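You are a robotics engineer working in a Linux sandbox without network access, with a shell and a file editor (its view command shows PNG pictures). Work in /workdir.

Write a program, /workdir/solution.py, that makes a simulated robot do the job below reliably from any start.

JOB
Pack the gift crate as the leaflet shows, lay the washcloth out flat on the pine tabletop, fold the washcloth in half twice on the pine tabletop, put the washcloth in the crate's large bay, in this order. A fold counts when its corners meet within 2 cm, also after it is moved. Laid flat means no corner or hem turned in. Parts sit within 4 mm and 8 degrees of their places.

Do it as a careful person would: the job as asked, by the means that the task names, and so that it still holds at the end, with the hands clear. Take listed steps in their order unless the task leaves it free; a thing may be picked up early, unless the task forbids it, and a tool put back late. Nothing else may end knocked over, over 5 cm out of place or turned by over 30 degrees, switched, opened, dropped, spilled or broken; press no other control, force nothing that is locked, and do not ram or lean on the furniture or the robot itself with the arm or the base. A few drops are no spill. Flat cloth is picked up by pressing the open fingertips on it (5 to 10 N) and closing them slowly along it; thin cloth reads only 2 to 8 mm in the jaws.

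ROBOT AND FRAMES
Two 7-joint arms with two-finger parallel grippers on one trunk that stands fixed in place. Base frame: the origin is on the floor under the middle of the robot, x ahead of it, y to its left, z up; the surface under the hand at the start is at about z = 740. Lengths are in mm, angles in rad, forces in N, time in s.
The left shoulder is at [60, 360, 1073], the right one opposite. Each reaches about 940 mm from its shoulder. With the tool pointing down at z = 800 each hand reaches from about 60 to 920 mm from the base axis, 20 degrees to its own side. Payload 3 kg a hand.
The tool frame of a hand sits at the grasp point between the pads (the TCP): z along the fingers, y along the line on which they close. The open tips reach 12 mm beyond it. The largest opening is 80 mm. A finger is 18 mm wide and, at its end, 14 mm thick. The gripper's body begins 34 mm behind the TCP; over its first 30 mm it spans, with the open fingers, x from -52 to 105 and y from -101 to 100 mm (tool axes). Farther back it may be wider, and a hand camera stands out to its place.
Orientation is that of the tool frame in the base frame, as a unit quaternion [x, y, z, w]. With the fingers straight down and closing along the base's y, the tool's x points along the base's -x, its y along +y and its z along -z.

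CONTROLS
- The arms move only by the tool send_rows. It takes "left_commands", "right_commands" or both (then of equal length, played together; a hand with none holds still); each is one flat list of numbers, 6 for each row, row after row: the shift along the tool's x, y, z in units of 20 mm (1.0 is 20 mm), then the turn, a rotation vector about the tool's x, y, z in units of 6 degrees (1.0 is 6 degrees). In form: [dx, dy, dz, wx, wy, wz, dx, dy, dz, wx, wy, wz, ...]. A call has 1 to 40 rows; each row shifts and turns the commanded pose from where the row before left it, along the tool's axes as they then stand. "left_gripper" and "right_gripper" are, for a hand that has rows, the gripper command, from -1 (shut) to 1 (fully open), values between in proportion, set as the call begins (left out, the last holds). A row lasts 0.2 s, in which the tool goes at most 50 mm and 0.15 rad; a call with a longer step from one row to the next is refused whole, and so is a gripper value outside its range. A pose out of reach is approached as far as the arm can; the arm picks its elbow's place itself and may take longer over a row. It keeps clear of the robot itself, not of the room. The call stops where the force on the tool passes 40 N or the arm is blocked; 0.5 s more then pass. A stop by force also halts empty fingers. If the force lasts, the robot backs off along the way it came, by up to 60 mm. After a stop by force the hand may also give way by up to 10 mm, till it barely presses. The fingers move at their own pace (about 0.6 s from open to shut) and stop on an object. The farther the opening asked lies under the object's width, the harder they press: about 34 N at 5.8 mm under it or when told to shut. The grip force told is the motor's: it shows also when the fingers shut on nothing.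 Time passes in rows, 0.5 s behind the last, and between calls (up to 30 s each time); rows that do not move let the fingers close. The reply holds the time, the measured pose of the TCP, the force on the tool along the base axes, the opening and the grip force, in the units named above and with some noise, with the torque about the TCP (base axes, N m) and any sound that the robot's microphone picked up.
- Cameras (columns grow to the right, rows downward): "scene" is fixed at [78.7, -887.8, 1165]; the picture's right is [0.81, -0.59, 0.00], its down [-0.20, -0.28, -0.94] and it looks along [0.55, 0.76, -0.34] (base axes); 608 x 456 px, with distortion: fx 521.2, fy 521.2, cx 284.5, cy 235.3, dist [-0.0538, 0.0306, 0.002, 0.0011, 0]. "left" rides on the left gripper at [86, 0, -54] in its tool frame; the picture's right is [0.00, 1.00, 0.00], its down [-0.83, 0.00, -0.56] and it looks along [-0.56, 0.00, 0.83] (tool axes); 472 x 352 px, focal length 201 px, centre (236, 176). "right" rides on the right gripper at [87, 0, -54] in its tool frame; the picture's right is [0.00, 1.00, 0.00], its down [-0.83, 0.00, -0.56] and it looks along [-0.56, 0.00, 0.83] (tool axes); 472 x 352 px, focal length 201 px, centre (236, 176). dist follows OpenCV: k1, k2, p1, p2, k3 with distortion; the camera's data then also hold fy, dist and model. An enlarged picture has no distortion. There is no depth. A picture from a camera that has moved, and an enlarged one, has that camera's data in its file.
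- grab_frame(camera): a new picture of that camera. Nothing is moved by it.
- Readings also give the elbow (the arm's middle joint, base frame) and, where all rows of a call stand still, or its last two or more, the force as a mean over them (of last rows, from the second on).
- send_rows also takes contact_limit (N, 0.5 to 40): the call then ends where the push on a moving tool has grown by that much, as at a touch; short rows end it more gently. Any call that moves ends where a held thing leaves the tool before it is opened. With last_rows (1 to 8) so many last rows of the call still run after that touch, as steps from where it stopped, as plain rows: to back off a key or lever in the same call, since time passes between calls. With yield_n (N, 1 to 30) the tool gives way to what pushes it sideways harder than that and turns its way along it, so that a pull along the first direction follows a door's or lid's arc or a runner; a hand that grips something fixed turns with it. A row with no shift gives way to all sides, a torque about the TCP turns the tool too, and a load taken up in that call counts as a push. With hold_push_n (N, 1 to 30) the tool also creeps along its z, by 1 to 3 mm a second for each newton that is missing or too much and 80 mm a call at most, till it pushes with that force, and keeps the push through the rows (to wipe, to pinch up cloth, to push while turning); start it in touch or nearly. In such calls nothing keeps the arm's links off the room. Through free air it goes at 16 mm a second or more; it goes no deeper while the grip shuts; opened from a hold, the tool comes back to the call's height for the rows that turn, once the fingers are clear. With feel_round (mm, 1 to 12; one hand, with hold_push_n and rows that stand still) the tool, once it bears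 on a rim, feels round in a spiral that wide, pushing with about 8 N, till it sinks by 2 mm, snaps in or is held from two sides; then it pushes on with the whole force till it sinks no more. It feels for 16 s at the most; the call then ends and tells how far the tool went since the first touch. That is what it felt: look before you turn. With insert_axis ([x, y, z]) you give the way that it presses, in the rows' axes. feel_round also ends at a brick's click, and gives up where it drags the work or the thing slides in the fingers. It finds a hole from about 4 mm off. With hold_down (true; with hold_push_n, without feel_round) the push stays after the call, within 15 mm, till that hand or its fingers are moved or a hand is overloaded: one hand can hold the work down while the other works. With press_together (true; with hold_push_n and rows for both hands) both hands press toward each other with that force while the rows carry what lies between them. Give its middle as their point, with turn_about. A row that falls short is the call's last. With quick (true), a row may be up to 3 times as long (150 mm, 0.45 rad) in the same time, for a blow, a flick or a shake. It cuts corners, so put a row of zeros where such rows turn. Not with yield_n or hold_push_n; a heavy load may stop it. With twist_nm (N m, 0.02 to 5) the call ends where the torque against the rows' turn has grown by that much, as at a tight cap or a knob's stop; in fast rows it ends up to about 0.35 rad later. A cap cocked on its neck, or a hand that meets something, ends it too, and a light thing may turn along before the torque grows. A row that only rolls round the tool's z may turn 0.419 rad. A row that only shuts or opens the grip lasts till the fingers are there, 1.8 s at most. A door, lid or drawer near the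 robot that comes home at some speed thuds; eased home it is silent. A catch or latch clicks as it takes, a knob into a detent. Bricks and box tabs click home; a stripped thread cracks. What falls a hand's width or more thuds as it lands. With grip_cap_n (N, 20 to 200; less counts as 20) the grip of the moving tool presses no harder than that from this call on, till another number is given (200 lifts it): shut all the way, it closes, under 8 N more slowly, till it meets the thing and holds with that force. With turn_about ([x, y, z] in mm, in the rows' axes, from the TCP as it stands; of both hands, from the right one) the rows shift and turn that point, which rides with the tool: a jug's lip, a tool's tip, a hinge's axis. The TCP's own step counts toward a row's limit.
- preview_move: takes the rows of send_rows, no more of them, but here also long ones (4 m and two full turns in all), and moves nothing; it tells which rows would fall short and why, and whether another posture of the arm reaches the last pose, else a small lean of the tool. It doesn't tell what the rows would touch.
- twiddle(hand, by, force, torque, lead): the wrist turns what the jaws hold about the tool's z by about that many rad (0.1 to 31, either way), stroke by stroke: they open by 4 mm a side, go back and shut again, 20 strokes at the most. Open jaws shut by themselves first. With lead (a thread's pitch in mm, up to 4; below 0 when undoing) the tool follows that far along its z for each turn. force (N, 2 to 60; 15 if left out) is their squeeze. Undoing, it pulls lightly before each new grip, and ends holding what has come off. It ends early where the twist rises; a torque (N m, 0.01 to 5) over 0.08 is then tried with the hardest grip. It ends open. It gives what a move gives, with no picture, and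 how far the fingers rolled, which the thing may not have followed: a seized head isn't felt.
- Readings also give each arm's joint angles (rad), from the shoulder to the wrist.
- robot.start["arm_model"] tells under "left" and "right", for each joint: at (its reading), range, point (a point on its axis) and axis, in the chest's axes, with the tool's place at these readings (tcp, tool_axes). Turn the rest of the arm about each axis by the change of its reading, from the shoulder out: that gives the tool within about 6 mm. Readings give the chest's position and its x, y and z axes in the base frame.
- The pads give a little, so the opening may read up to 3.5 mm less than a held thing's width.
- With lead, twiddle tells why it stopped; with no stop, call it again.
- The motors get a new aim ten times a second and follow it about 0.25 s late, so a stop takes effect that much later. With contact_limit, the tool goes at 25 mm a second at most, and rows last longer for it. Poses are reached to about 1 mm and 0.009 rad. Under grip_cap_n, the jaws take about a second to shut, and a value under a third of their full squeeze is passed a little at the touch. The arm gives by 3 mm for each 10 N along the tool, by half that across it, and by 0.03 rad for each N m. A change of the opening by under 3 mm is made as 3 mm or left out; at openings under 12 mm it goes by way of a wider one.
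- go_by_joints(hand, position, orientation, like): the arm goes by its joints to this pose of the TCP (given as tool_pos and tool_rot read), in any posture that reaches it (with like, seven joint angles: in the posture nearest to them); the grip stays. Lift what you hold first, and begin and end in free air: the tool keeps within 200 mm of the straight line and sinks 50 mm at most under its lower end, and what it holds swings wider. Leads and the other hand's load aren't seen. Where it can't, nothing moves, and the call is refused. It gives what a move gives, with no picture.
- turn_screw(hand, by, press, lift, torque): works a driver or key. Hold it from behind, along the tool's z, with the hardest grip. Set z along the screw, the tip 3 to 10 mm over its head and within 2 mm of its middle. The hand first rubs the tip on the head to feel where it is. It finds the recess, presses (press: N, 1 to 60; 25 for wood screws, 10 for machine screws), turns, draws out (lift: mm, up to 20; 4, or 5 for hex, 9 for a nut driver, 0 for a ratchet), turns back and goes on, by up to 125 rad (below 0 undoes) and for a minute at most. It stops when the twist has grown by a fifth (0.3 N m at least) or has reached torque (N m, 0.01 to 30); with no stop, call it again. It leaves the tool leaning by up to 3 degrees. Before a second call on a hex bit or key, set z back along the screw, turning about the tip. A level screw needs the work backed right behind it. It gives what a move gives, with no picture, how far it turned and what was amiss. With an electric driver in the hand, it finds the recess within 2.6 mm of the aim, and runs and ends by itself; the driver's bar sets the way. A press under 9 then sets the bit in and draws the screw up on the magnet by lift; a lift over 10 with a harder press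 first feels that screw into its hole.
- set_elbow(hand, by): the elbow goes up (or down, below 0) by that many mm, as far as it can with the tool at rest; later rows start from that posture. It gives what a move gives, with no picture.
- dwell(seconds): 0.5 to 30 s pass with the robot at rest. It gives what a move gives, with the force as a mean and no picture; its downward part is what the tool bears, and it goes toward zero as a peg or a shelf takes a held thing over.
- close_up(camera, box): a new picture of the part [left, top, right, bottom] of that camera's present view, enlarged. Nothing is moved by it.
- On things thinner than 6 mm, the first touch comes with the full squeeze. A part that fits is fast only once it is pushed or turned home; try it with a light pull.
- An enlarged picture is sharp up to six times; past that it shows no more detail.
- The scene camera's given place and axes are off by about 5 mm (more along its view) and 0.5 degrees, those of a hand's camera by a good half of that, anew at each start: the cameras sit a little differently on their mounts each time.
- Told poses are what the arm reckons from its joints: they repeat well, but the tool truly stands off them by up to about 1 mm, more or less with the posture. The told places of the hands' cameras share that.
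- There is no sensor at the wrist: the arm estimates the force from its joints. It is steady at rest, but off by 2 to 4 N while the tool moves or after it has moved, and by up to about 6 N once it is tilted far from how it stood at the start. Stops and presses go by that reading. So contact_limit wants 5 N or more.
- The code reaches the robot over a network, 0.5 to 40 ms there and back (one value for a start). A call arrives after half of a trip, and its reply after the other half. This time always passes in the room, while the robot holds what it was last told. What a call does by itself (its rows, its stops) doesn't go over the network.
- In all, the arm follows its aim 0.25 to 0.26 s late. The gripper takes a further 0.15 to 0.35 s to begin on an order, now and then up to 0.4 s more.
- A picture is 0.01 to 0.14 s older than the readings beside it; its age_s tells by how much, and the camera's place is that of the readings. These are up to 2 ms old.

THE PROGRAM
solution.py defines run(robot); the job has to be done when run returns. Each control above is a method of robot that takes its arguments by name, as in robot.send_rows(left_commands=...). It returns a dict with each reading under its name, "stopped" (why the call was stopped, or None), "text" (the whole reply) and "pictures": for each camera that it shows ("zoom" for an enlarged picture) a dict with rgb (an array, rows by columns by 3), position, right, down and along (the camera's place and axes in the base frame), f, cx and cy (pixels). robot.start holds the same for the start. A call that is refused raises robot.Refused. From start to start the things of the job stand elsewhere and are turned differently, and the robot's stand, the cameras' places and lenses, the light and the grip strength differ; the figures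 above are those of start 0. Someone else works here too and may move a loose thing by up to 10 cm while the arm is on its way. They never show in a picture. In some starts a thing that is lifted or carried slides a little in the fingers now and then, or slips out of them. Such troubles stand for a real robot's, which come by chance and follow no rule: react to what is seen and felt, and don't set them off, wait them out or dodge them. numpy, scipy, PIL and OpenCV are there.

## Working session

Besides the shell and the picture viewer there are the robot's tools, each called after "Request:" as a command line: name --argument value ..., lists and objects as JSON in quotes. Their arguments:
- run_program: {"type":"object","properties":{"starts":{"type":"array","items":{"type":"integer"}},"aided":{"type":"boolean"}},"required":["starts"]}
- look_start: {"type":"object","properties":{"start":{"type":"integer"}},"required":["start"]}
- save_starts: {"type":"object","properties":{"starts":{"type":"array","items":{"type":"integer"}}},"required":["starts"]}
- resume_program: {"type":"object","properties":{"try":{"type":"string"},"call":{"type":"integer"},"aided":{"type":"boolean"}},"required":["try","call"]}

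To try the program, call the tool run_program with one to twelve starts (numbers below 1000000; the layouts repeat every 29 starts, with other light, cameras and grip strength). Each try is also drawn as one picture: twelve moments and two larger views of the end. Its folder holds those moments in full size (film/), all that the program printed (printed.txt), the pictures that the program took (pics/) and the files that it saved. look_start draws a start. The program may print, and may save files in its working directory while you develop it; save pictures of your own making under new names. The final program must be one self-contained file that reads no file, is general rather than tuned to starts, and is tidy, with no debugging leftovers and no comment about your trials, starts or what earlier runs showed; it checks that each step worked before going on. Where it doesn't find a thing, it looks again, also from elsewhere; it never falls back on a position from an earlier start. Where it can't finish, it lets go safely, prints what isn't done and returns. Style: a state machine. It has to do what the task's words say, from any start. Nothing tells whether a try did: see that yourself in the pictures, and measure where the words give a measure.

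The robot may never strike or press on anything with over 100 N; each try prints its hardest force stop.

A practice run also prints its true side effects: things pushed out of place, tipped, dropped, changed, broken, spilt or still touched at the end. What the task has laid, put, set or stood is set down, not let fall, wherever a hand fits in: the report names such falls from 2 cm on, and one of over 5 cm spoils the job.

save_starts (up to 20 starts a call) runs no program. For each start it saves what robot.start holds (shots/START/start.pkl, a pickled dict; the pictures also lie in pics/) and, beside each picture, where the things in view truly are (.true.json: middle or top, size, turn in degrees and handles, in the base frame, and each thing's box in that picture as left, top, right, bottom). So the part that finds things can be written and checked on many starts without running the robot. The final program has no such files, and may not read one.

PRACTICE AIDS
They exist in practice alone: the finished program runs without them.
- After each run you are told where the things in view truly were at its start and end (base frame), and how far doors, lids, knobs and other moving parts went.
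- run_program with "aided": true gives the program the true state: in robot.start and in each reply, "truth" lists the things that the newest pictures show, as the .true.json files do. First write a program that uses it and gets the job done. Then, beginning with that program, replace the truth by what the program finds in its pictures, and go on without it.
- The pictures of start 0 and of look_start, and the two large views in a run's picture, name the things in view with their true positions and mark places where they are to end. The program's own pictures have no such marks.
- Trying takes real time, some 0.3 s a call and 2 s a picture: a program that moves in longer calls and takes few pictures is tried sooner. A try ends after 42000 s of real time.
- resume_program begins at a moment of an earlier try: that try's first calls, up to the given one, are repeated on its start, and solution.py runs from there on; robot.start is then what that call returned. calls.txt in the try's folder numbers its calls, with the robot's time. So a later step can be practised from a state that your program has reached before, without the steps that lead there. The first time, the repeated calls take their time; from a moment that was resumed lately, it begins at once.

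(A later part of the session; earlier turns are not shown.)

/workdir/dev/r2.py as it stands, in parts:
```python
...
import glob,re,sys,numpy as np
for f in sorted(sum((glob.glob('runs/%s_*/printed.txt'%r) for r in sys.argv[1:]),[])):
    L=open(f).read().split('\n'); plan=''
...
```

Request:
run_program --starts '[435,436,437,438,439,440,441,442,443,444,445,446]'

```text
start 435: the program ran to its end; ended at 468 s after 228 calls; force stops 0; side effects: none; picture: runs/058_start435/film.png
truly, at the start (base frame, mm): crate divider middle [552.0, -238.0, 771.0], turned -4.0 degrees; bubble bath bottle middle [559.0, -401.0, 782.0], turned -49.0 degrees; lip balm middle [371.0, -346.0, 769.0], turned 141.0 degrees; guest soap middle [638.0, -341.0, 760.0], turned -145.0 degrees; gift ball middle [451.0, -398.0, 765.0], turned 143.0 degrees; gift ball middle [539.0, -325.0, 765.0], turned 0.0 degrees; gift ball middle [400.0, -239.0, 765.0], turned -77.0 degrees; washcloth middle [616.0, 261.0, 759.0], its own corners [[591.0, 371.0, 743.0], [555.0, 265.0, 743.0], [688.0, 100.0, 743.0], [717.0, 313.0, 744.0]], 35% lying open; pine tabletop top [648.0, -10.0, 740.0], turned -90.0 degrees; crate's large bay top [492.0, -75.0, 745.0], turned -90.0 degrees; divider rest middle [552.0, -238.0, 749.0], turned -94.0 degrees; pine gift crate middle [556.0, -75.0, 760.0], turned -90.0 degrees; leaflet middle [832.0, -200.0, 873.0], turned -90.0 degrees
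truly, at the end (base frame, mm): crate divider middle [589.0, -78.0, 772.0], turned -90.0 degrees; bubble bath bottle middle [687.0, -13.0, 806.0], turned -49.0 degrees; lip balm middle [686.0, -64.0, 793.0], turned 155.0 degrees; guest soap middle [685.0, -131.0, 784.0], turned 90.0 degrees; gift ball middle [626.0, -15.0, 789.0], turned -175.0 degrees; gift ball middle [626.0, -79.0, 789.0], turned 90.0 degrees; gift ball middle [626.0, -143.0, 789.0], turned -60.0 degrees; washcloth middle [493.0, -85.0, 759.0], its own corners [[557.0, -12.0, 754.0], [569.0, -17.0, 758.0], [557.0, -19.0, 766.0], [558.0, -15.0, 749.0]], 28% lying open; pine tabletop top [648.0, -10.0, 740.0], turned -90.0 degrees; crate's large bay top [493.0, -78.0, 745.0], turned -90.0 degrees
truly, parts that move: light switch rocker turns from -7 (shut) to 7 (open) degrees: 7 at the start, 7 to 7 on the way, 7 at the end
The job is done.

start 436: the program ran to its end; ended at 443 s after 221 calls; force stops 0; side effects: none; picture: runs/058_start436/film.png
truly, at the start (base frame, mm): crate divider middle [414.0, -280.0, 771.0], turned -5.0 degrees; bubble bath bottle middle [516.0, -386.0, 782.0], turned 3.0 degrees; lip balm middle [576.0, -344.0, 769.0], turned 27.0 degrees; guest soap middle [610.0, -295.0, 760.0], turned -12.0 degrees; gift ball middle [362.0, -450.0, 765.0], turned -147.0 degrees; gift ball middle [578.0, -425.0, 765.0], turned -75.0 degrees; gift ball middle [360.0, -369.0, 765.0], turned -42.0 degrees; washcloth middle [561.0, 172.0, 758.0], its own corners [[558.0, 283.0, 743.0], [501.0, 186.0, 743.0], [591.0, 1.0, 743.0], [675.0, 207.0, 744.0]], 37% lying open; pine tabletop top [598.0, -60.0, 740.0], turned -90.0 degrees; crate's large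 bay top [442.0, -125.0, 745.0], turned -90.0 degrees; divider rest middle [414.0, -280.0, 749.0], turned -95.0 degrees; pine gift crate middle [506.0, -125.0, 760.0], turned -90.0 degrees; leaflet middle [782.0, -250.0, 873.0], turned -90.0 degrees; light switch rocker middle [884.0, -430.0, 1193.0], turned to 7.0 degrees (shut -7.0, open 7.0)
truly, at the end (base frame, mm): crate divider middle [537.0, -130.0, 772.0], turned -90.0 degrees; bubble bath bottle middle [633.0, -65.0, 806.0], turned 2.0 degrees; lip balm middle [635.0, -113.0, 793.0], turned 27.0 degrees; guest soap middle [634.0, -182.0, 784.0], turned -90.0 degrees; gift ball middle [574.0, -68.0, 789.0], turned -86.0 degrees; gift ball middle [574.0, -129.0, 789.0], turned -76.0 degrees; gift ball middle [574.0, -192.0, 789.0], turned -132.0 degrees; washcloth middle [443.0, -136.0, 758.0], its own corners [[513.0, -68.0, 754.0], [518.0, -67.0, 760.0], [503.0, -67.0, 766.0], [512.0, -73.0, 749.0]], 28% lying open; pine tabletop top [598.0, -60.0, 740.0], turned -90.0 degrees; crate's large bay top [441.0, -130.0, 745.0], turned -90.0 degrees; divider rest middle [414.0, -282.0, 749.0], turned -95.0 degrees
truly, parts that move: light switch rocker turns from -7 (shut) to 7 (open) degrees: 7 at the start, 7 to 7 on the way, 7 at the end
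The job is done.

start 437: the program ran to its end; ended at 864 s after 398 calls; force stops 0; side effects: none; picture: runs/058_start437/film.png
truly, at the start (base frame, mm): crate divider middle [647.0, -170.0, 771.0], turned 1.0 degrees; bubble bath bottle middle [792.0, -260.0, 782.0], turned 146.0 degrees; lip balm middle [718.0, -333.0, 769.0], turned 89.0 degrees; guest soap middle [708.0, -268.0, 760.0], turned 25.0 degrees; gift ball middle [493.0, -235.0, 765.0], turned -117.0 degrees; gift ball middle [582.0, -364.0, 765.0], turned -78.0 degrees; gift ball middle [509.0, -315.0, 765.0], turned 4.0 degrees; washcloth middle [646.0, 304.0, 759.0], its own corners [[634.0, 399.0, 743.0], [580.0, 305.0, 743.0], [721.0, 145.0, 743.0], [745.0, 359.0, 746.0]], 37% lying open; pine tabletop top [748.0, 40.0, 740.0], turned -90.0 degrees; crate's large bay top [592.0, -25.0, 745.0], turned -90.0 degrees; divider rest middle [647.0, -170.0, 749.0], turned -89.0 degrees; pine gift crate middle [656.0, -25.0, 760.0], turned -90.0 degrees; leaflet middle [932.0, -150.0, 873.0], turned -90.0 degrees
truly, at the end (base frame, mm): crate divider middle [688.0, -31.0, 772.0], turned 90.0 degrees; bubble bath bottle middle [784.0, 33.0, 806.0], turned -155.0 degrees; lip balm middle [785.0, -16.0, 793.0], turned 59.0 degrees; guest soap middle [784.0, -84.0, 784.0], turned 90.0 degrees; gift ball middle [723.0, 30.0, 789.0], turned 17.0 degrees; gift ball middle [723.0, -33.0, 789.0], turned 177.0 degrees; gift ball middle [723.0, -95.0, 789.0], turned 4.0 degrees; washcloth middle [590.0, -33.0, 758.0], its own corners [[659.0, 39.0, 755.0], [656.0, 39.0, 750.0], [659.0, 31.0, 766.0], [667.0, 31.0, 758.0]], 27% lying open; pine tabletop top [748.0, 40.0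, 740.0], turned -90.0 degrees; crate's large bay top [592.0, -31.0, 745.0], turned -90.0 degrees
truly, parts that move: light switch rocker turns from -7 (shut) to 7 (open) degrees: 7 at the start, 7 to 7 on the way, 7 at the end
spread: a move with the washcloth fell short: stopped in row 14 (right hand): the held thing left the tool; the commanded pose is now the measured one
spread: the hands cannot both get at the hem
spread: it did not work to lay the washcloth flat
spread: it did not work to lay the washcloth flat
The job is done.

start 438: the program ran to its end; ended at 624 s after 299 calls; force stops 0; side effects: none; picture: runs/058_start438/film.png
truly, at the start (base frame, mm): crate divider middle [529.0, -230.0, 771.0], turned -7.0 degrees; bubble bath bottle middle [530.0, -342.0, 782.0], turned -22.0 degrees; lip balm middle [393.0, -315.0, 769.0], turned -159.0 degrees; guest soap middle [633.0, -303.0, 760.0], turned -127.0 degrees; gift ball middle [382.0, -388.0, 765.0], turned -43.0 degrees; gift ball middle [607.0, -390.0, 765.0], turned 98.0 degrees; gift ball middle [460.0, -297.0, 765.0], turned -177.0 degrees; washcloth middle [538.0, 279.0, 758.0], its own corners [[522.0, 374.0, 743.0], [474.0, 275.0, 743.0], [621.0, 120.0, 743.0], [629.0, 342.0, 744.0]], 37% lying open; pine tabletop top [648.0, -10.0, 740.0], turned -90.0 degrees; crate's large bay top [492.0, -75.0, 745.0], turned -90.0 degrees; divider rest middle [529.0, -230.0, 749.0], turned -97.0 degrees; pine gift crate middle [556.0, -75.0, 760.0], turned -90.0 degrees; leaflet middle [832.0, -200.0, 873.0], turned -90.0 degrees
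truly, at the end (base frame, mm): crate divider middle [588.0, -82.0, 772.0], turned 90.0 degrees; bubble bath bottle middle [685.0, -16.0, 806.0], turned -22.0 degrees; lip balm middle [685.0, -67.0, 793.0], turned -159.0 degrees; guest soap middle [684.0, -135.0, 784.0], turned -90.0 degrees; gift ball middle [626.0, -19.0, 789.0], turned 2.0 degrees; gift ball middle [627.0, -82.0, 789.0], turned 53.0 degrees; gift ball middle [626.0, -145.0, 789.0], turned 153.0 degrees; washcloth middle [494.0, -89.0, 758.0], its own corners [[558.0, -18.0, 755.0], [570.0, -22.0, 765.0], [560.0, -22.0, 770.0], [559.0, -19.0, 749.0]], 28% lying open; pine tabletop top [648.0, -10.0, 740.0], turned -90.0 degrees; crate's large bay top [492.0, -82.0, 745.0], turned -90.0 degrees
truly, parts that move: light switch rocker turns from -7 (shut) to 7 (open) degrees: 7 at the start, 7 to 7 on the way, 7 at the end
spread: the right hand has no proper hold of the washcloth
spread: it did not work to lay the washcloth flat
spread: the right hand has no proper hold of the washcloth
The job is done.

start 439: the program ran to its end; ended at 439 s after 220 calls; force stops 0; side effects: none; picture: runs/058_start439/film.png
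truly, at the start (base frame, mm): crate divider middle [553.0, -227.0, 771.0], turned -1.0 degrees; bubble bath bottle middle [568.0, -406.0, 782.0], turned 153.0 degrees; lip balm middle [636.0, -381.0, 769.0], turned -91.0 degrees; guest soap middle [701.0, -269.0, 760.0], turned 30.0 degrees; gift ball middle [498.0, -303.0, 765.0], turned 121.0 degrees; gift ball middle [741.0, -336.0, 765.0], turned 0.0 degrees; gift ball middle [604.0, -318.0, 765.0], turned 65.0 degrees; washcloth middle [600.0, 254.0, 759.0], its own corners [[618.0, 344.0, 743.0], [537.0, 273.0, 743.0], [628.0, 81.0, 743.0], [710.0, 279.0, 744.0]], 37% lying open; pine tabletop top [698.0, -10.0, 740.0], turned -90.0 degrees; crate's large bay top [542.0, -75.0, 745.0], turned -90.0 degrees; divider rest middle [553.0, -227.0, 749.0], turned -91.0 degrees; pine gift crate middle [606.0, -75.0, 760.0], turned -90.0 degrees; leaflet middle [882.0, -200.0, 873.0], turned -90.0 degrees
truly, at the end (base frame, mm): crate divider middle [639.0, -79.0, 772.0], turned -90.0 degrees; bubble bath bottle middle [736.0, -13.0, 806.0], turned 153.0 degrees; lip balm middle [736.0, -64.0, 793.0], turned -76.0 degrees; guest soap middle [735.0, -132.0, 784.0], turned -91.0 degrees; gift ball middle [676.0, -16.0, 789.0], turned 150.0 degrees; gift ball middle [676.0, -79.0, 789.0], turned -1.0 degrees; gift ball middle [675.0, -143.0, 789.0], turned 63.0 degrees; washcloth middle [545.0, -83.0, 758.0], its own corners [[615.0, -16.0, 754.0], [620.0, -16.0, 760.0], [612.0, -14.0, 766.0], [613.0, -16.0, 749.0]], 27% lying open; pine tabletop top [698.0, -10.0, 740.0], turned -90.0 degrees; crate's large bay top [543.0, -79.0, 745.0], turned -90.0 degrees
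truly, parts that move: light switch rocker turns from -7 (shut) to 7 (open) degrees: 7 at the start, 7 to 7 on the way, 7 at the end
The job is done.

start 440: the program ran to its end; ended at 464 s after 229 calls; force stops 0; side effects: none; picture: runs/058_start440/film.png
truly, at the start (base frame, mm): crate divider middle [604.0, -137.0, 771.0], turned -4.0 degrees; bubble bath bottle middle [545.0, -300.0, 782.0], turned 22.0 degrees; lip balm middle [567.0, -235.0, 769.0], turned -47.0 degrees; guest soap middle [626.0, -233.0, 760.0], turned -128.0 degrees; gift ball middle [450.0, -268.0, 765.0], turned 36.0 degrees; gift ball middle [732.0, -239.0, 765.0], turned 100.0 degrees; gift ball middle [444.0, -142.0, 765.0], turned 90.0 degrees; washcloth middle [586.0, 372.0, 759.0], its own corners [[573.0, 469.0, 744.0], [524.0, 377.0, 743.0], [639.0, 209.0, 743.0], [686.0, 432.0, 747.0]], 36% lying open; pine tabletop top [698.0, 90.0, 740.0], turned -90.0 degrees; crate's large bay top [541.0, 25.0, 745.0], turned -90.0 degrees; divider rest middle [604.0, -137.0, 749.0], turned -94.0 degrees; pine gift crate middle [606.0, 25.0, 760.0], turned -90.0 degrees
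truly, at the end (base frame, mm): crate divider middle [638.0, 23.0, 772.0], turned -90.0 degrees; bubble bath bottle middle [735.0, 89.0, 806.0], turned 127.0 degrees; lip balm middle [735.0, 38.0, 793.0], turned 28.0 degrees; guest soap middle [733.0, -29.0, 784.0], turned 90.0 degrees; gift ball middle [675.0, 86.0, 789.0], turned 66.0 degrees; gift ball middle [675.0, 23.0, 789.0], turned 115.0 degrees; gift ball middle [675.0, -41.0, 789.0], turned 104.0 degrees; washcloth middle [544.0, 23.0, 759.0], its own corners [[613.0, 91.0, 754.0], [619.0, 89.0, 760.0], [612.0, 89.0, 766.0], [611.0, 91.0, 749.0]], 27% lying open; pine tabletop top [698.0, 90.0, 740.0], turned -90.0 degrees; crate's large bay top [542.0, 22.0, 745.0], turned -90.0 degrees
truly, parts that move: light switch rocker turns from -7 (shut) to 7 (open) degrees: 7 at the start, 7 to 7 on the way, 7 at the end
The job is done.

start 441: the program ran to its end; ended at 732 s after 360 calls; force stops 0; side effects: none; picture: runs/058_start441/film.png
truly, at the start (base frame, mm): crate divider middle [588.0, -225.0, 771.0], turned 2.0 degrees; bubble bath bottle middle [566.0, -405.0, 782.0], turned -175.0 degrees; lip balm middle [635.0, -278.0, 769.0], turned -152.0 degrees; guest soap middle [719.0, -307.0, 760.0], turned -4.0 degrees; gift ball middle [554.0, -333.0, 765.0], turned 156.0 degrees; gift ball middle [734.0, -370.0, 765.0], turned -154.0 degrees; gift ball middle [448.0, -305.0, 765.0], turned -110.0 degrees; washcloth middle [593.0, 240.0, 759.0], its own corners [[577.0, 329.0, 743.0], [529.0, 234.0, 743.0], [681.0, 88.0, 743.0], [686.0, 300.0, 743.0]], 36% lying open; pine tabletop top [698.0, -10.0, 740.0], turned -90.0 degrees; crate's large bay top [542.0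, -75.0, 745.0], turned -90.0 degrees; divider rest middle [588.0, -225.0, 749.0], turned -88.0 degrees; pine gift crate middle [606.0, -75.0, 760.0], turned -90.0 degrees
truly, at the end (base frame, mm): crate divider middle [639.0, -82.0, 772.0], turned 90.0 degrees; bubble bath bottle middle [736.0, -17.0, 806.0], turned -174.0 degrees; lip balm middle [736.0, -66.0, 793.0], turned -153.0 degrees; guest soap middle [736.0, -134.0, 784.0], turned -90.0 degrees; gift ball middle [677.0, -19.0, 789.0], turned -158.0 degrees; gift ball middle [676.0, -82.0, 789.0], turned -136.0 degrees; gift ball middle [676.0, -145.0, 789.0], turned -125.0 degrees; washcloth middle [542.0, -85.0, 760.0], its own corners [[620.0, -19.0, 760.0], [611.0, -23.0, 766.0], [606.0, -17.0, 749.0], [605.0, -16.0, 755.0]], 27% lying open; pine tabletop top [698.0, -10.0, 740.0], turned -90.0 degrees; crate's large bay top [543.0, -82.0, 745.0], turned -90.0 degrees
truly, parts that move: light switch rocker turns from -7 (shut) to 7 (open) degrees: 7 at the start, 7 to 7 on the way, 7 at the end
carry: the right hand was stopped on its way: stopped in row 4 (right hand): the held thing left the tool; the commanded pose is now the measured one
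spread: the left hand has no proper hold of the washcloth
spread: the hands cannot both get at the hem
spread: it did not work to lay the washcloth flat
The job is done.

start 442: the program ran to its end; ended at 484 s after 239 calls; force stops 0; side effects: none; picture: runs/058_start442/film.png
truly, at the start (base frame, mm): crate divider middle [646.0, -138.0, 771.0], turned -11.0 degrees; bubble bath bottle middle [522.0, -307.0, 782.0], turned 178.0 degrees; lip balm middle [492.0, -204.0, 769.0], turned 136.0 degrees; guest soap middle [470.0, -142.0, 760.0], turned -84.0 degrees; gift ball middle [444.0, -311.0, 765.0], turned 55.0 degrees; gift ball middle [731.0, -242.0, 765.0], turned 9.0 degrees; gift ball middle [592.0, -257.0, 765.0], turned -121.0 degrees; washcloth middle [574.0, 333.0, 759.0], its own corners [[591.0, 427.0, 743.0], [513.0, 348.0, 743.0], [600.0, 157.0, 743.0], [680.0, 362.0, 744.0]], 37% lying open; pine tabletop top [698.0, 90.0, 740.0], turned -90.0 degrees; crate's large bay top [542.0, 25.0, 745.0], turned -90.0 degrees; divider rest middle [646.0, -138.0, 749.0], turned -101.0 degrees; leaflet middle [882.0, -100.0, 873.0], turned -90.0 degrees; pine gift crate middle [606.0, 25.0, 760.0], turned -90.0 degrees
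truly, at the end (base frame, mm): crate divider middle [640.0, 23.0, 772.0], turned -90.0 degrees; bubble bath bottle middle [736.0, 90.0, 806.0], turned -63.0 degrees; lip balm middle [738.0, 39.0, 793.0], turned -179.0 degrees; guest soap middle [737.0, -29.0, 784.0], turned -90.0 degrees; gift ball middle [677.0, 86.0, 789.0], turned 85.0 degrees; gift ball middle [678.0, 23.0, 789.0], turned 39.0 degrees; gift ball middle [676.0, -40.0, 789.0], turned -119.0 degrees; washcloth middle [549.0, 24.0, 759.0], its own corners [[615.0, 93.0, 754.0], [623.0, 91.0, 759.0], [616.0, 91.0, 766.0], [614.0, 91.0, 749.0]], 26% lying open; pine tabletop top [698.0, 90.0, 740.0], turned -90.0 degrees; crate's large bay top [544.0, 23.0, 745.0], turned -90.0 degrees
The job is done.

start 443: the program ran to its end; ended at 447 s after 219 calls; force stops 0; side effects: none; picture: runs/058_start443/film.png
truly, at the start (base frame, mm): crate divider middle [578.0, -180.0, 771.0], turned -9.0 degrees; bubble bath bottle middle [554.0, -353.0, 782.0], turned -114.0 degrees; lip balm middle [723.0, -159.0, 769.0], turned -63.0 degrees; guest soap middle [643.0, -286.0, 760.0], turned 142.0 degrees; gift ball middle [741.0, -301.0, 765.0], turned -163.0 degrees; gift ball middle [554.0, -284.0, 765.0], turned -175.0 degrees; gift ball middle [453.0, -285.0, 765.0], turned 162.0 degrees; washcloth middle [683.0, 290.0, 759.0], its own corners [[698.0, 384.0, 743.0], [621.0, 304.0, 743.0], [711.0, 113.0, 743.0], [789.0, 320.0, 745.0]], 37% lying open; pine tabletop top [748.0, 40.0, 740.0], turned -90.0 degrees; crate's large bay top [592.0, -25.0, 745.0], turned -90.0 degrees; divider rest middle [578.0, -180.0, 749.0], turned -99.0 degrees; pine gift crate middle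 [656.0, -25.0, 760.0], turned -90.0 degrees; leaflet middle [932.0, -150.0, 873.0], turned -90.0 degrees
truly, at the end (base frame, mm): crate divider middle [690.0, -28.0, 772.0], turned -90.0 degrees; bubble bath bottle middle [785.0, 36.0, 806.0], turned -144.0 degrees; lip balm middle [786.0, -12.0, 793.0], turned -138.0 degrees; guest soap middle [785.0, -80.0, 784.0], turned -90.0 degrees; gift ball middle [725.0, 33.0, 789.0], turned -133.0 degrees; gift ball middle [727.0, -28.0, 789.0], turned 65.0 degrees; gift ball middle [727.0, -92.0, 789.0], turned 162.0 degrees; washcloth middle [596.0, -31.0, 759.0], its own corners [[664.0, 37.0, 754.0], [670.0, 35.0, 760.0], [664.0, 37.0, 766.0], [661.0, 37.0, 749.0]], 27% lying open; pine tabletop top [748.0, 40.0, 740.0], turned -90.0 degrees; crate's large bay top [593.0, -29.0, 745.0], turned -90.0 degrees
The job is done.

start 444: the program ran to its end; ended at 488 s after 241 calls; force stops 0; side effects: none; picture: runs/058_start444/film.png
truly, at the start (base frame, mm): crate divider middle [622.0, -169.0, 771.0], turned 0.0 degrees; bubble bath bottle middle [630.0, -266.0, 782.0], turned -10.0 degrees; lip balm middle [794.0, -242.0, 769.0], turned -160.0 degrees; guest soap middle [676.0, -326.0, 760.0], turned 5.0 degrees; gift ball middle [519.0, -344.0, 765.0], turned -90.0 degrees; gift ball middle [717.0, -261.0, 765.0], turned -46.0 degrees; gift ball middle [535.0, -274.0, 765.0], turned 160.0 degrees; washcloth middle [608.0, 291.0, 759.0], its own corners [[622.0, 379.0, 743.0], [547.0, 304.0, 743.0], [641.0, 116.0, 743.0], [710.0, 320.0, 744.0]], 37% lying open; pine tabletop top [748.0, 40.0, 740.0], turned -90.0 degrees; crate's large bay top [592.0, -25.0, 745.0],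 turned -90.0 degrees; divider rest middle [622.0, -169.0, 749.0], turned -90.0 degrees; pine gift crate middle [656.0, -25.0, 760.0], turned -90.0 degrees
truly, at the end (base frame, mm): crate divider middle [686.0, -31.0, 772.0], turned 90.0 degrees; bubble bath bottle middle [782.0, 33.0, 806.0], turned -55.0 degrees; lip balm middle [783.0, -17.0, 793.0], turned -146.0 degrees; guest soap middle [781.0, -84.0, 784.0], turned 90.0 degrees; gift ball middle [722.0, 31.0, 789.0], turned -61.0 degrees; gift ball middle [721.0, -32.0, 789.0], turned -48.0 degrees; gift ball middle [720.0, -95.0, 789.0], turned -155.0 degrees; washcloth middle [591.0, -33.0, 759.0], its own corners [[662.0, 34.0, 754.0], [665.0, 34.0, 760.0], [657.0, 36.0, 766.0], [658.0, 33.0, 749.0]], 27% lying open; pine tabletop top [748.0, 40.0, 740.0], turned -90.0 degrees; crate's large bay top [590.0, -30.0, 745.0], turned -91.0 degrees
truly, parts that move: light switch rocker turns from -7 (shut) to 7 (open) degrees: 7 at the start, 7 to 7 on the way, 7 at the end
The job is done.

start 445: the program ran to its end; ended at 445 s after 221 calls; force stops 0; side effects: none; picture: runs/058_start445/film.png
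truly, at the start (base frame, mm): crate divider middle [581.0, -177.0, 771.0], turned -2.0 degrees; bubble bath bottle middle [695.0, -345.0, 782.0], turned 84.0 degrees; lip balm middle [737.0, -166.0, 769.0], turned -31.0 degrees; guest soap middle [575.0, -342.0, 760.0], turned 121.0 degrees; gift ball middle [487.0, -269.0, 765.0], turned 138.0 degrees; gift ball middle [619.0, -262.0, 765.0], turned -113.0 degrees; gift ball middle [435.0, -188.0, 765.0], turned -128.0 degrees; washcloth middle [620.0, 304.0, 760.0], its own corners [[668.0, 399.0, 743.0], [573.0, 339.0, 743.0], [583.0, 138.0, 743.0], [733.0, 281.0, 744.0]], 36% lying open; pine tabletop top [698.0, 40.0, 740.0], turned -90.0 degrees; crate's large bay top [542.0, -25.0, 745.0], turned -90.0 degrees; divider rest middle [581.0, -177.0, 749.0], turned -92.0 degrees; pine gift crate middle [606.0, -25.0, 760.0], turned -90.0 degrees
truly, at the end (base frame, mm): crate divider middle [637.0, -29.0, 772.0], turned -90.0 degrees; bubble bath bottle middle [734.0, 34.0, 806.0], turned 83.0 degrees; lip balm middle [734.0, -14.0, 793.0], turned -32.0 degrees; guest soap middle [732.0, -83.0, 784.0], turned 90.0 degrees; gift ball middle [674.0, 33.0, 789.0], turned -88.0 degrees; gift ball middle [671.0, -31.0, 789.0], turned -54.0 degrees; gift ball middle [672.0, -95.0, 789.0], turned -113.0 degrees; washcloth middle [539.0, -32.0, 758.0], its own corners [[611.0, 36.0, 754.0], [615.0, 33.0, 760.0], [605.0, 33.0, 766.0], [608.0, 36.0, 749.0]], 27% lying open; pine tabletop top [698.0, 40.0, 740.0], turned -90.0 degrees; crate's large bay top [541.0, -30.0, 745.0], turned -90.0 degrees
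truly, parts that move: light switch rocker turns from -7 (shut) to 7 (open) degrees: 7 at the start, 7 to 7 on the way, 7 at the end
The job is done.

start 446: the program ran to its end; ended at 450 s after 218 calls; force stops 0; side effects: none; picture: runs/058_start446/film.png
truly, at the start (base frame, mm): crate divider middle [621.0, -168.0, 771.0], turned 0.0 degrees; bubble bath bottle middle [548.0, -231.0, 782.0], turned 125.0 degrees; lip balm middle [632.0, -339.0, 769.0], turned 169.0 degrees; guest soap middle [562.0, -342.0, 760.0], turned -136.0 degrees; gift ball middle [673.0, -269.0, 765.0], turned -64.0 degrees; gift ball middle [414.0, -214.0, 765.0], turned 108.0 degrees; gift ball middle [491.0, -298.0, 765.0], turned -89.0 degrees; washcloth middle [568.0, 300.0, 759.0], its own corners [[618.0, 395.0, 743.0], [520.0, 337.0, 743.0], [531.0, 135.0, 743.0], [684.0, 276.0, 744.0]], 35% lying open; pine tabletop top [698.0, 40.0, 740.0], turned -90.0 degrees; crate's large bay top [542.0, -25.0, 745.0], turned -90.0 degrees; divider rest middle [621.0, -168.0, 749.0], turned -90.0 degrees; pine gift crate middle [606.0, -25.0, 760.0], turned -90.0 degrees
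truly, at the end (base frame, mm): crate divider middle [637.0, -29.0, 772.0], turned 90.0 degrees; bubble bath bottle middle [733.0, 37.0, 806.0], turned 125.0 degrees; lip balm middle [734.0, -13.0, 793.0], turned 170.0 degrees; guest soap middle [734.0, -81.0, 784.0], turned -90.0 degrees; gift ball middle [673.0, 34.0, 789.0], turned 26.0 degrees; gift ball middle [673.0, -30.0, 789.0], turned -147.0 degrees; gift ball middle [674.0, -92.0, 789.0], turned -88.0 degrees; washcloth middle [544.0, -31.0, 758.0], its own corners [[617.0, 34.0, 754.0], [618.0, 34.0, 760.0], [611.0, 35.0, 766.0], [614.0, 33.0, 749.0]], 28% lying open; pine tabletop top [698.0, 40.0, 740.0], turned -90.0 degrees; crate's large bay top [541.0, -29.0, 745.0], turned -90.0 degrees
The job is done.
```

```bash
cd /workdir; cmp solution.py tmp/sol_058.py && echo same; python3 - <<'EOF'
import numpy as np, itertools
D={435:([493,-78],[[589,-78],[687,-13],[686,-64],[685,-131],[626,-15],[626,-79],[626,-143]],[[557,-12,754],[569,-17,758],[557,-19,766],[558,-15,749]]),
436:([441,-130],[[537,-130],[633,-65],[635,-113],[634,-182],[574,-68],[574,-129],[574,-192]],[[513,-68,754],[518,-67,760],[503,-67,766],[512,-73,749]]),
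437:([592,-31],[[688,-31],[784,33],[785,-16],[784,-84],[723,30],[723,-33],[723,-95]],[[659,39,755],[656,39,750],[659,31,766],[667,31,758]]),
438:([492,-82],[[588,-82],[685,-16],[685,-67],[684,-135],[626,-19],[627,-82],[626,-145]],[[558,-18,755],[570,-22,765],[560,-22,770],[559,-19,749]]),
439:([543,-79],[[639,-79],[736,-13],[736,-64],[735,-132],[676,-16],[676,-79],[675,-143]],[[615,-16,754],[620,-16,760],[612,-14,766],[613,-16,749]]),
440:([542,22],[[638,23],[735,89],[735,38],[733,-29],[675,86],[675,23],[675,-41]],[[613,91,754],[619,89,760],[612,89,766],[611,91,749]]),
441:([543,-82],[[639,-82],[736,-17],[736,-66],[736,-134],[677,-19],[676,-82],[676,-145]],[[620,-19,760],[611,-23,766],[606,-17,749],[605,-16,755]]),
442:([544,23],[[640,23],[736,90],[738,39],[737,-29],[677,86],[678,23],[676,-40]],[[615,93,754],[623,91,759],[616,91,766],[614,91,749]]),
443:([593,-29],[[690,-28],[785,36],[786,-12],[785,-80],[725,33],[727,-28],[727,-92]],[[664,37,754],[670,35,760],[664,37,766],[661,37,749]]),
444:([590,-30],[[686,-31],[782,33],[783,-17],[781,-84],[722,31],[721,-32],[720,-95]],[[662,34,754],[665,34,760],[657,36,766],[658,33,749]]),
445:([541,-30],[[637,-29],[734,34],[734,-14],[732,-83],[674,33],[671,-31],[672,-95]],[[611,36,754],[615,33,760],[605,33,766],[608,36,749]]),
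446:([541,-29],[[637,-29],[733,37],[734,-13],[734,-81],[673,34],[673,-30],[674,-92]],[[617,34,754],[618,34,760],[611,35,766],[614,33,749]])}
seat=np.array([[32,0],[128,66],[128,16],[128,-52],[68,63],[68,0],[68,-63]])+[64.5,0]
for n,(b,P,C) in D.items():
    C=np.array(C,float); e=np.linalg.norm(np.array(P)-b-seat,axis=1)
    print(n,'parts off max %.1f'%e.max(),'corners planar %.1f 3D %.1f'%tuple(max(np.linalg.norm((a-c)[:k]) for a,c in itertools.combinations(C,2)) for k in (2,3)))
EOF
```

```text
same
435 parts off max 2.1 corners planar 13.0 3D 17.5
436 parts off max 1.8 corners planar 15.0 3D 20.1
437 parts off max 2.5 corners planar 13.6 3D 18.1
438 parts off max 2.5 corners planar 12.6 3D 21.2
439 parts off max 1.1 corners planar 8.2 3D 17.1
440 parts off max 1.8 corners planar 8.2 3D 17.1
441 parts off max 1.5 corners planar 15.3 3D 18.7
442 parts off max 1.5 corners planar 9.0 3D 17.1
443 parts off max 1.8 corners planar 9.2 3D 17.3
444 parts off max 3.2 corners planar 8.2 3D 17.3
445 parts off max 2.7 corners planar 10.0 3D 17.5
446 parts off max 1.1 corners planar 7.1 3D 17.4
```

View /workdir/runs/058_start438/film.png

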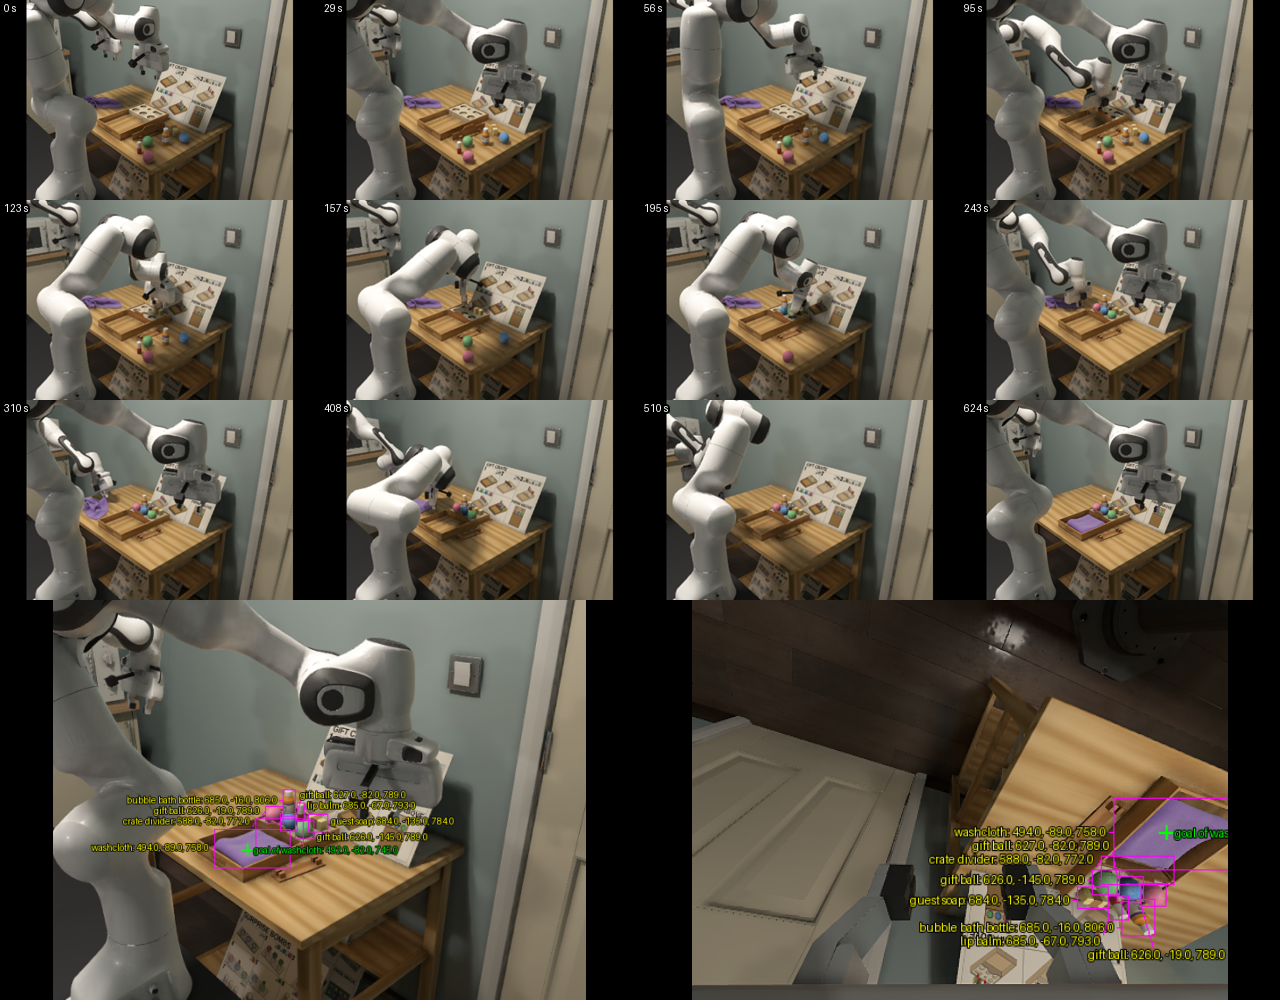

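```bash
cd /workdir; for r in 045 046 052 058; do echo "== $r: $(grep -lE '^spread' runs/${r}_start*/printed.txt | wc -l) of $(ls -d runs/${r}_start* | wc -l)"; grep -E '^[a-z_]+: ' runs/${r}_start*/printed.txt | sed 's/runs\/..._start//; s/\/printed.txt//' | cut -c1-130; done; grep -n 'shut(\|grip_cap' src/*.py
```

```text
== 045: 3 of 12
346:carry: the right hand was stopped on its way: stopped in row 5 (right hand): the held thing left the tool; the commanded pose 
346:set_down: the right hand was stopped on its way: stopped in row 13 (right hand): the held thing left the tool; the commanded p
346:spread: a move with the washcloth fell short: stopped in row 9 (right hand): the held thing left the tool; the commanded pose 
346:spread: it did not work to lay the washcloth flat
348:carry: the right hand was stopped on its way: stopped in row 3 (right hand): the held thing left the tool; the commanded pose 
348:pick: the soap is not where it was
348:spread: the right hand has no proper hold of the washcloth
351:spread: the right hand has no proper hold of the washcloth
355:pick: the soap is not where it was
356:pick: the soap is not where it was
356:pick: the blue ball is not firmly in the jaws
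374:carry: the right hand was stopped on its way: stopped in row 8 (right hand): the held thing left the tool; the commanded pose 
374:carry: the right hand was stopped on its way: stopped in row 6 (right hand): the held thing left the tool; the commanded pose 
== 046: 1 of 12
357:carry: the right hand was stopped on its way: stopped in row 12 (right hand): the held thing left the tool; the commanded pose
362:pick: the divider is not where it was
362:pick: the divider is not where it was
363:carry: the crate does not show where it was
365:pick: the pink ball is not where it was
372:pick: the soap is not firmly in the jaws
372:spread: the left hand has no proper hold of the washcloth
372:spread: the hands cannot both get at the hem
372:spread: it did not work to lay the washcloth flat
== 052: 1 of 12
408:carry: the right hand was stopped on its way: stopped in row 5 (right hand): the held thing left the tool; the commanded pose 
408:carry: the right hand was stopped on its way: stopped in row 5 (right hand): the held thing left the tool; the commanded pose 
417:spread: the right hand has no proper hold of the washcloth
417:spread: it did not work to lay the washcloth flat
417:spread: it did not work to lay the washcloth flat
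422:carry: the right hand was stopped on its way: stopped in row 20 (right hand): the held thing left the tool; the commanded pose
422:set_down: the right hand was stopped on its way: stopped in row 6 (right hand): the held thing left the tool; the commanded po
422:set_down: the right hand was stopped on its way: stopped in row 10 (right hand): the held thing left the tool; the commanded p
422:pick: the pink ball is not firmly in the jaws
424:set_down: something is under the soap
424:put_back: the right hand was stopped on its way: stopped in row 7 (right hand): the held thing left the tool; the commanded po
424:set_down: the right hand was stopped on its way: stopped in row 23 (right hand): the held thing left the tool; the commanded p
424:find_parts: the soap is nowhere to be seen
424:find_parts: the soap is nowhere to be seen
424:find_parts: the soap is nowhere to be seen
424:find_parts: the soap is nowhere to be seen
428:carry: the right hand was stopped on its way: stopped in row 4 (right hand): the held thing left the tool; the commanded pose 
428:set_down: the right hand was stopped on its way: stopped in row 4 (right hand): the held thing left the tool; the commanded po
428:carry: the right hand was stopped on its way: stopped in row 4 (right hand): the held thing left the tool; the commanded pose 
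== 058: 3 of 12
437:spread: a move with the washcloth fell short: stopped in row 14 (right hand): the held thing left the tool; the commanded pose
437:spread: the hands cannot both get at the hem
437:spread: it did not work to lay the washcloth flat
437:spread: it did not work to lay the washcloth flat
438:spread: the right hand has no proper hold of the washcloth
438:spread: it did not work to lay the washcloth flat
438:spread: the right hand has no proper hold of the washcloth
441:carry: the right hand was stopped on its way: stopped in row 4 (right hand): the held thing left the tool; the commanded pose 
441:spread: the left hand has no proper hold of the washcloth
441:spread: the hands cannot both get at the hem
441:spread: it did not work to lay the washcloth flat
src/a_base.py:254:    def shut(self, hands, gap, force, **options):
src/a_base.py:256:        if self.wait(hands, gap=gap, grip_cap_n=force, **options):
src/f_pack.py:109:        arms.shut(hand, self.move.width - part.upright.squeeze, part.upright.grip_n)
src/f_pack.py:302:        arms.shut("right", Divider.SHOULDER - self.divider.squeeze, self.divider.grip_n)
src/f_pack.py:317:        arms.shut("left", 0.0, divider.grip_n)
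src/h_cloth.py:101:        self.arms.shut(list(poses), 0, 200, hold_push_n=push)
src/h_cloth.py:123:        self.arms.shut("left", 0, 200)
```

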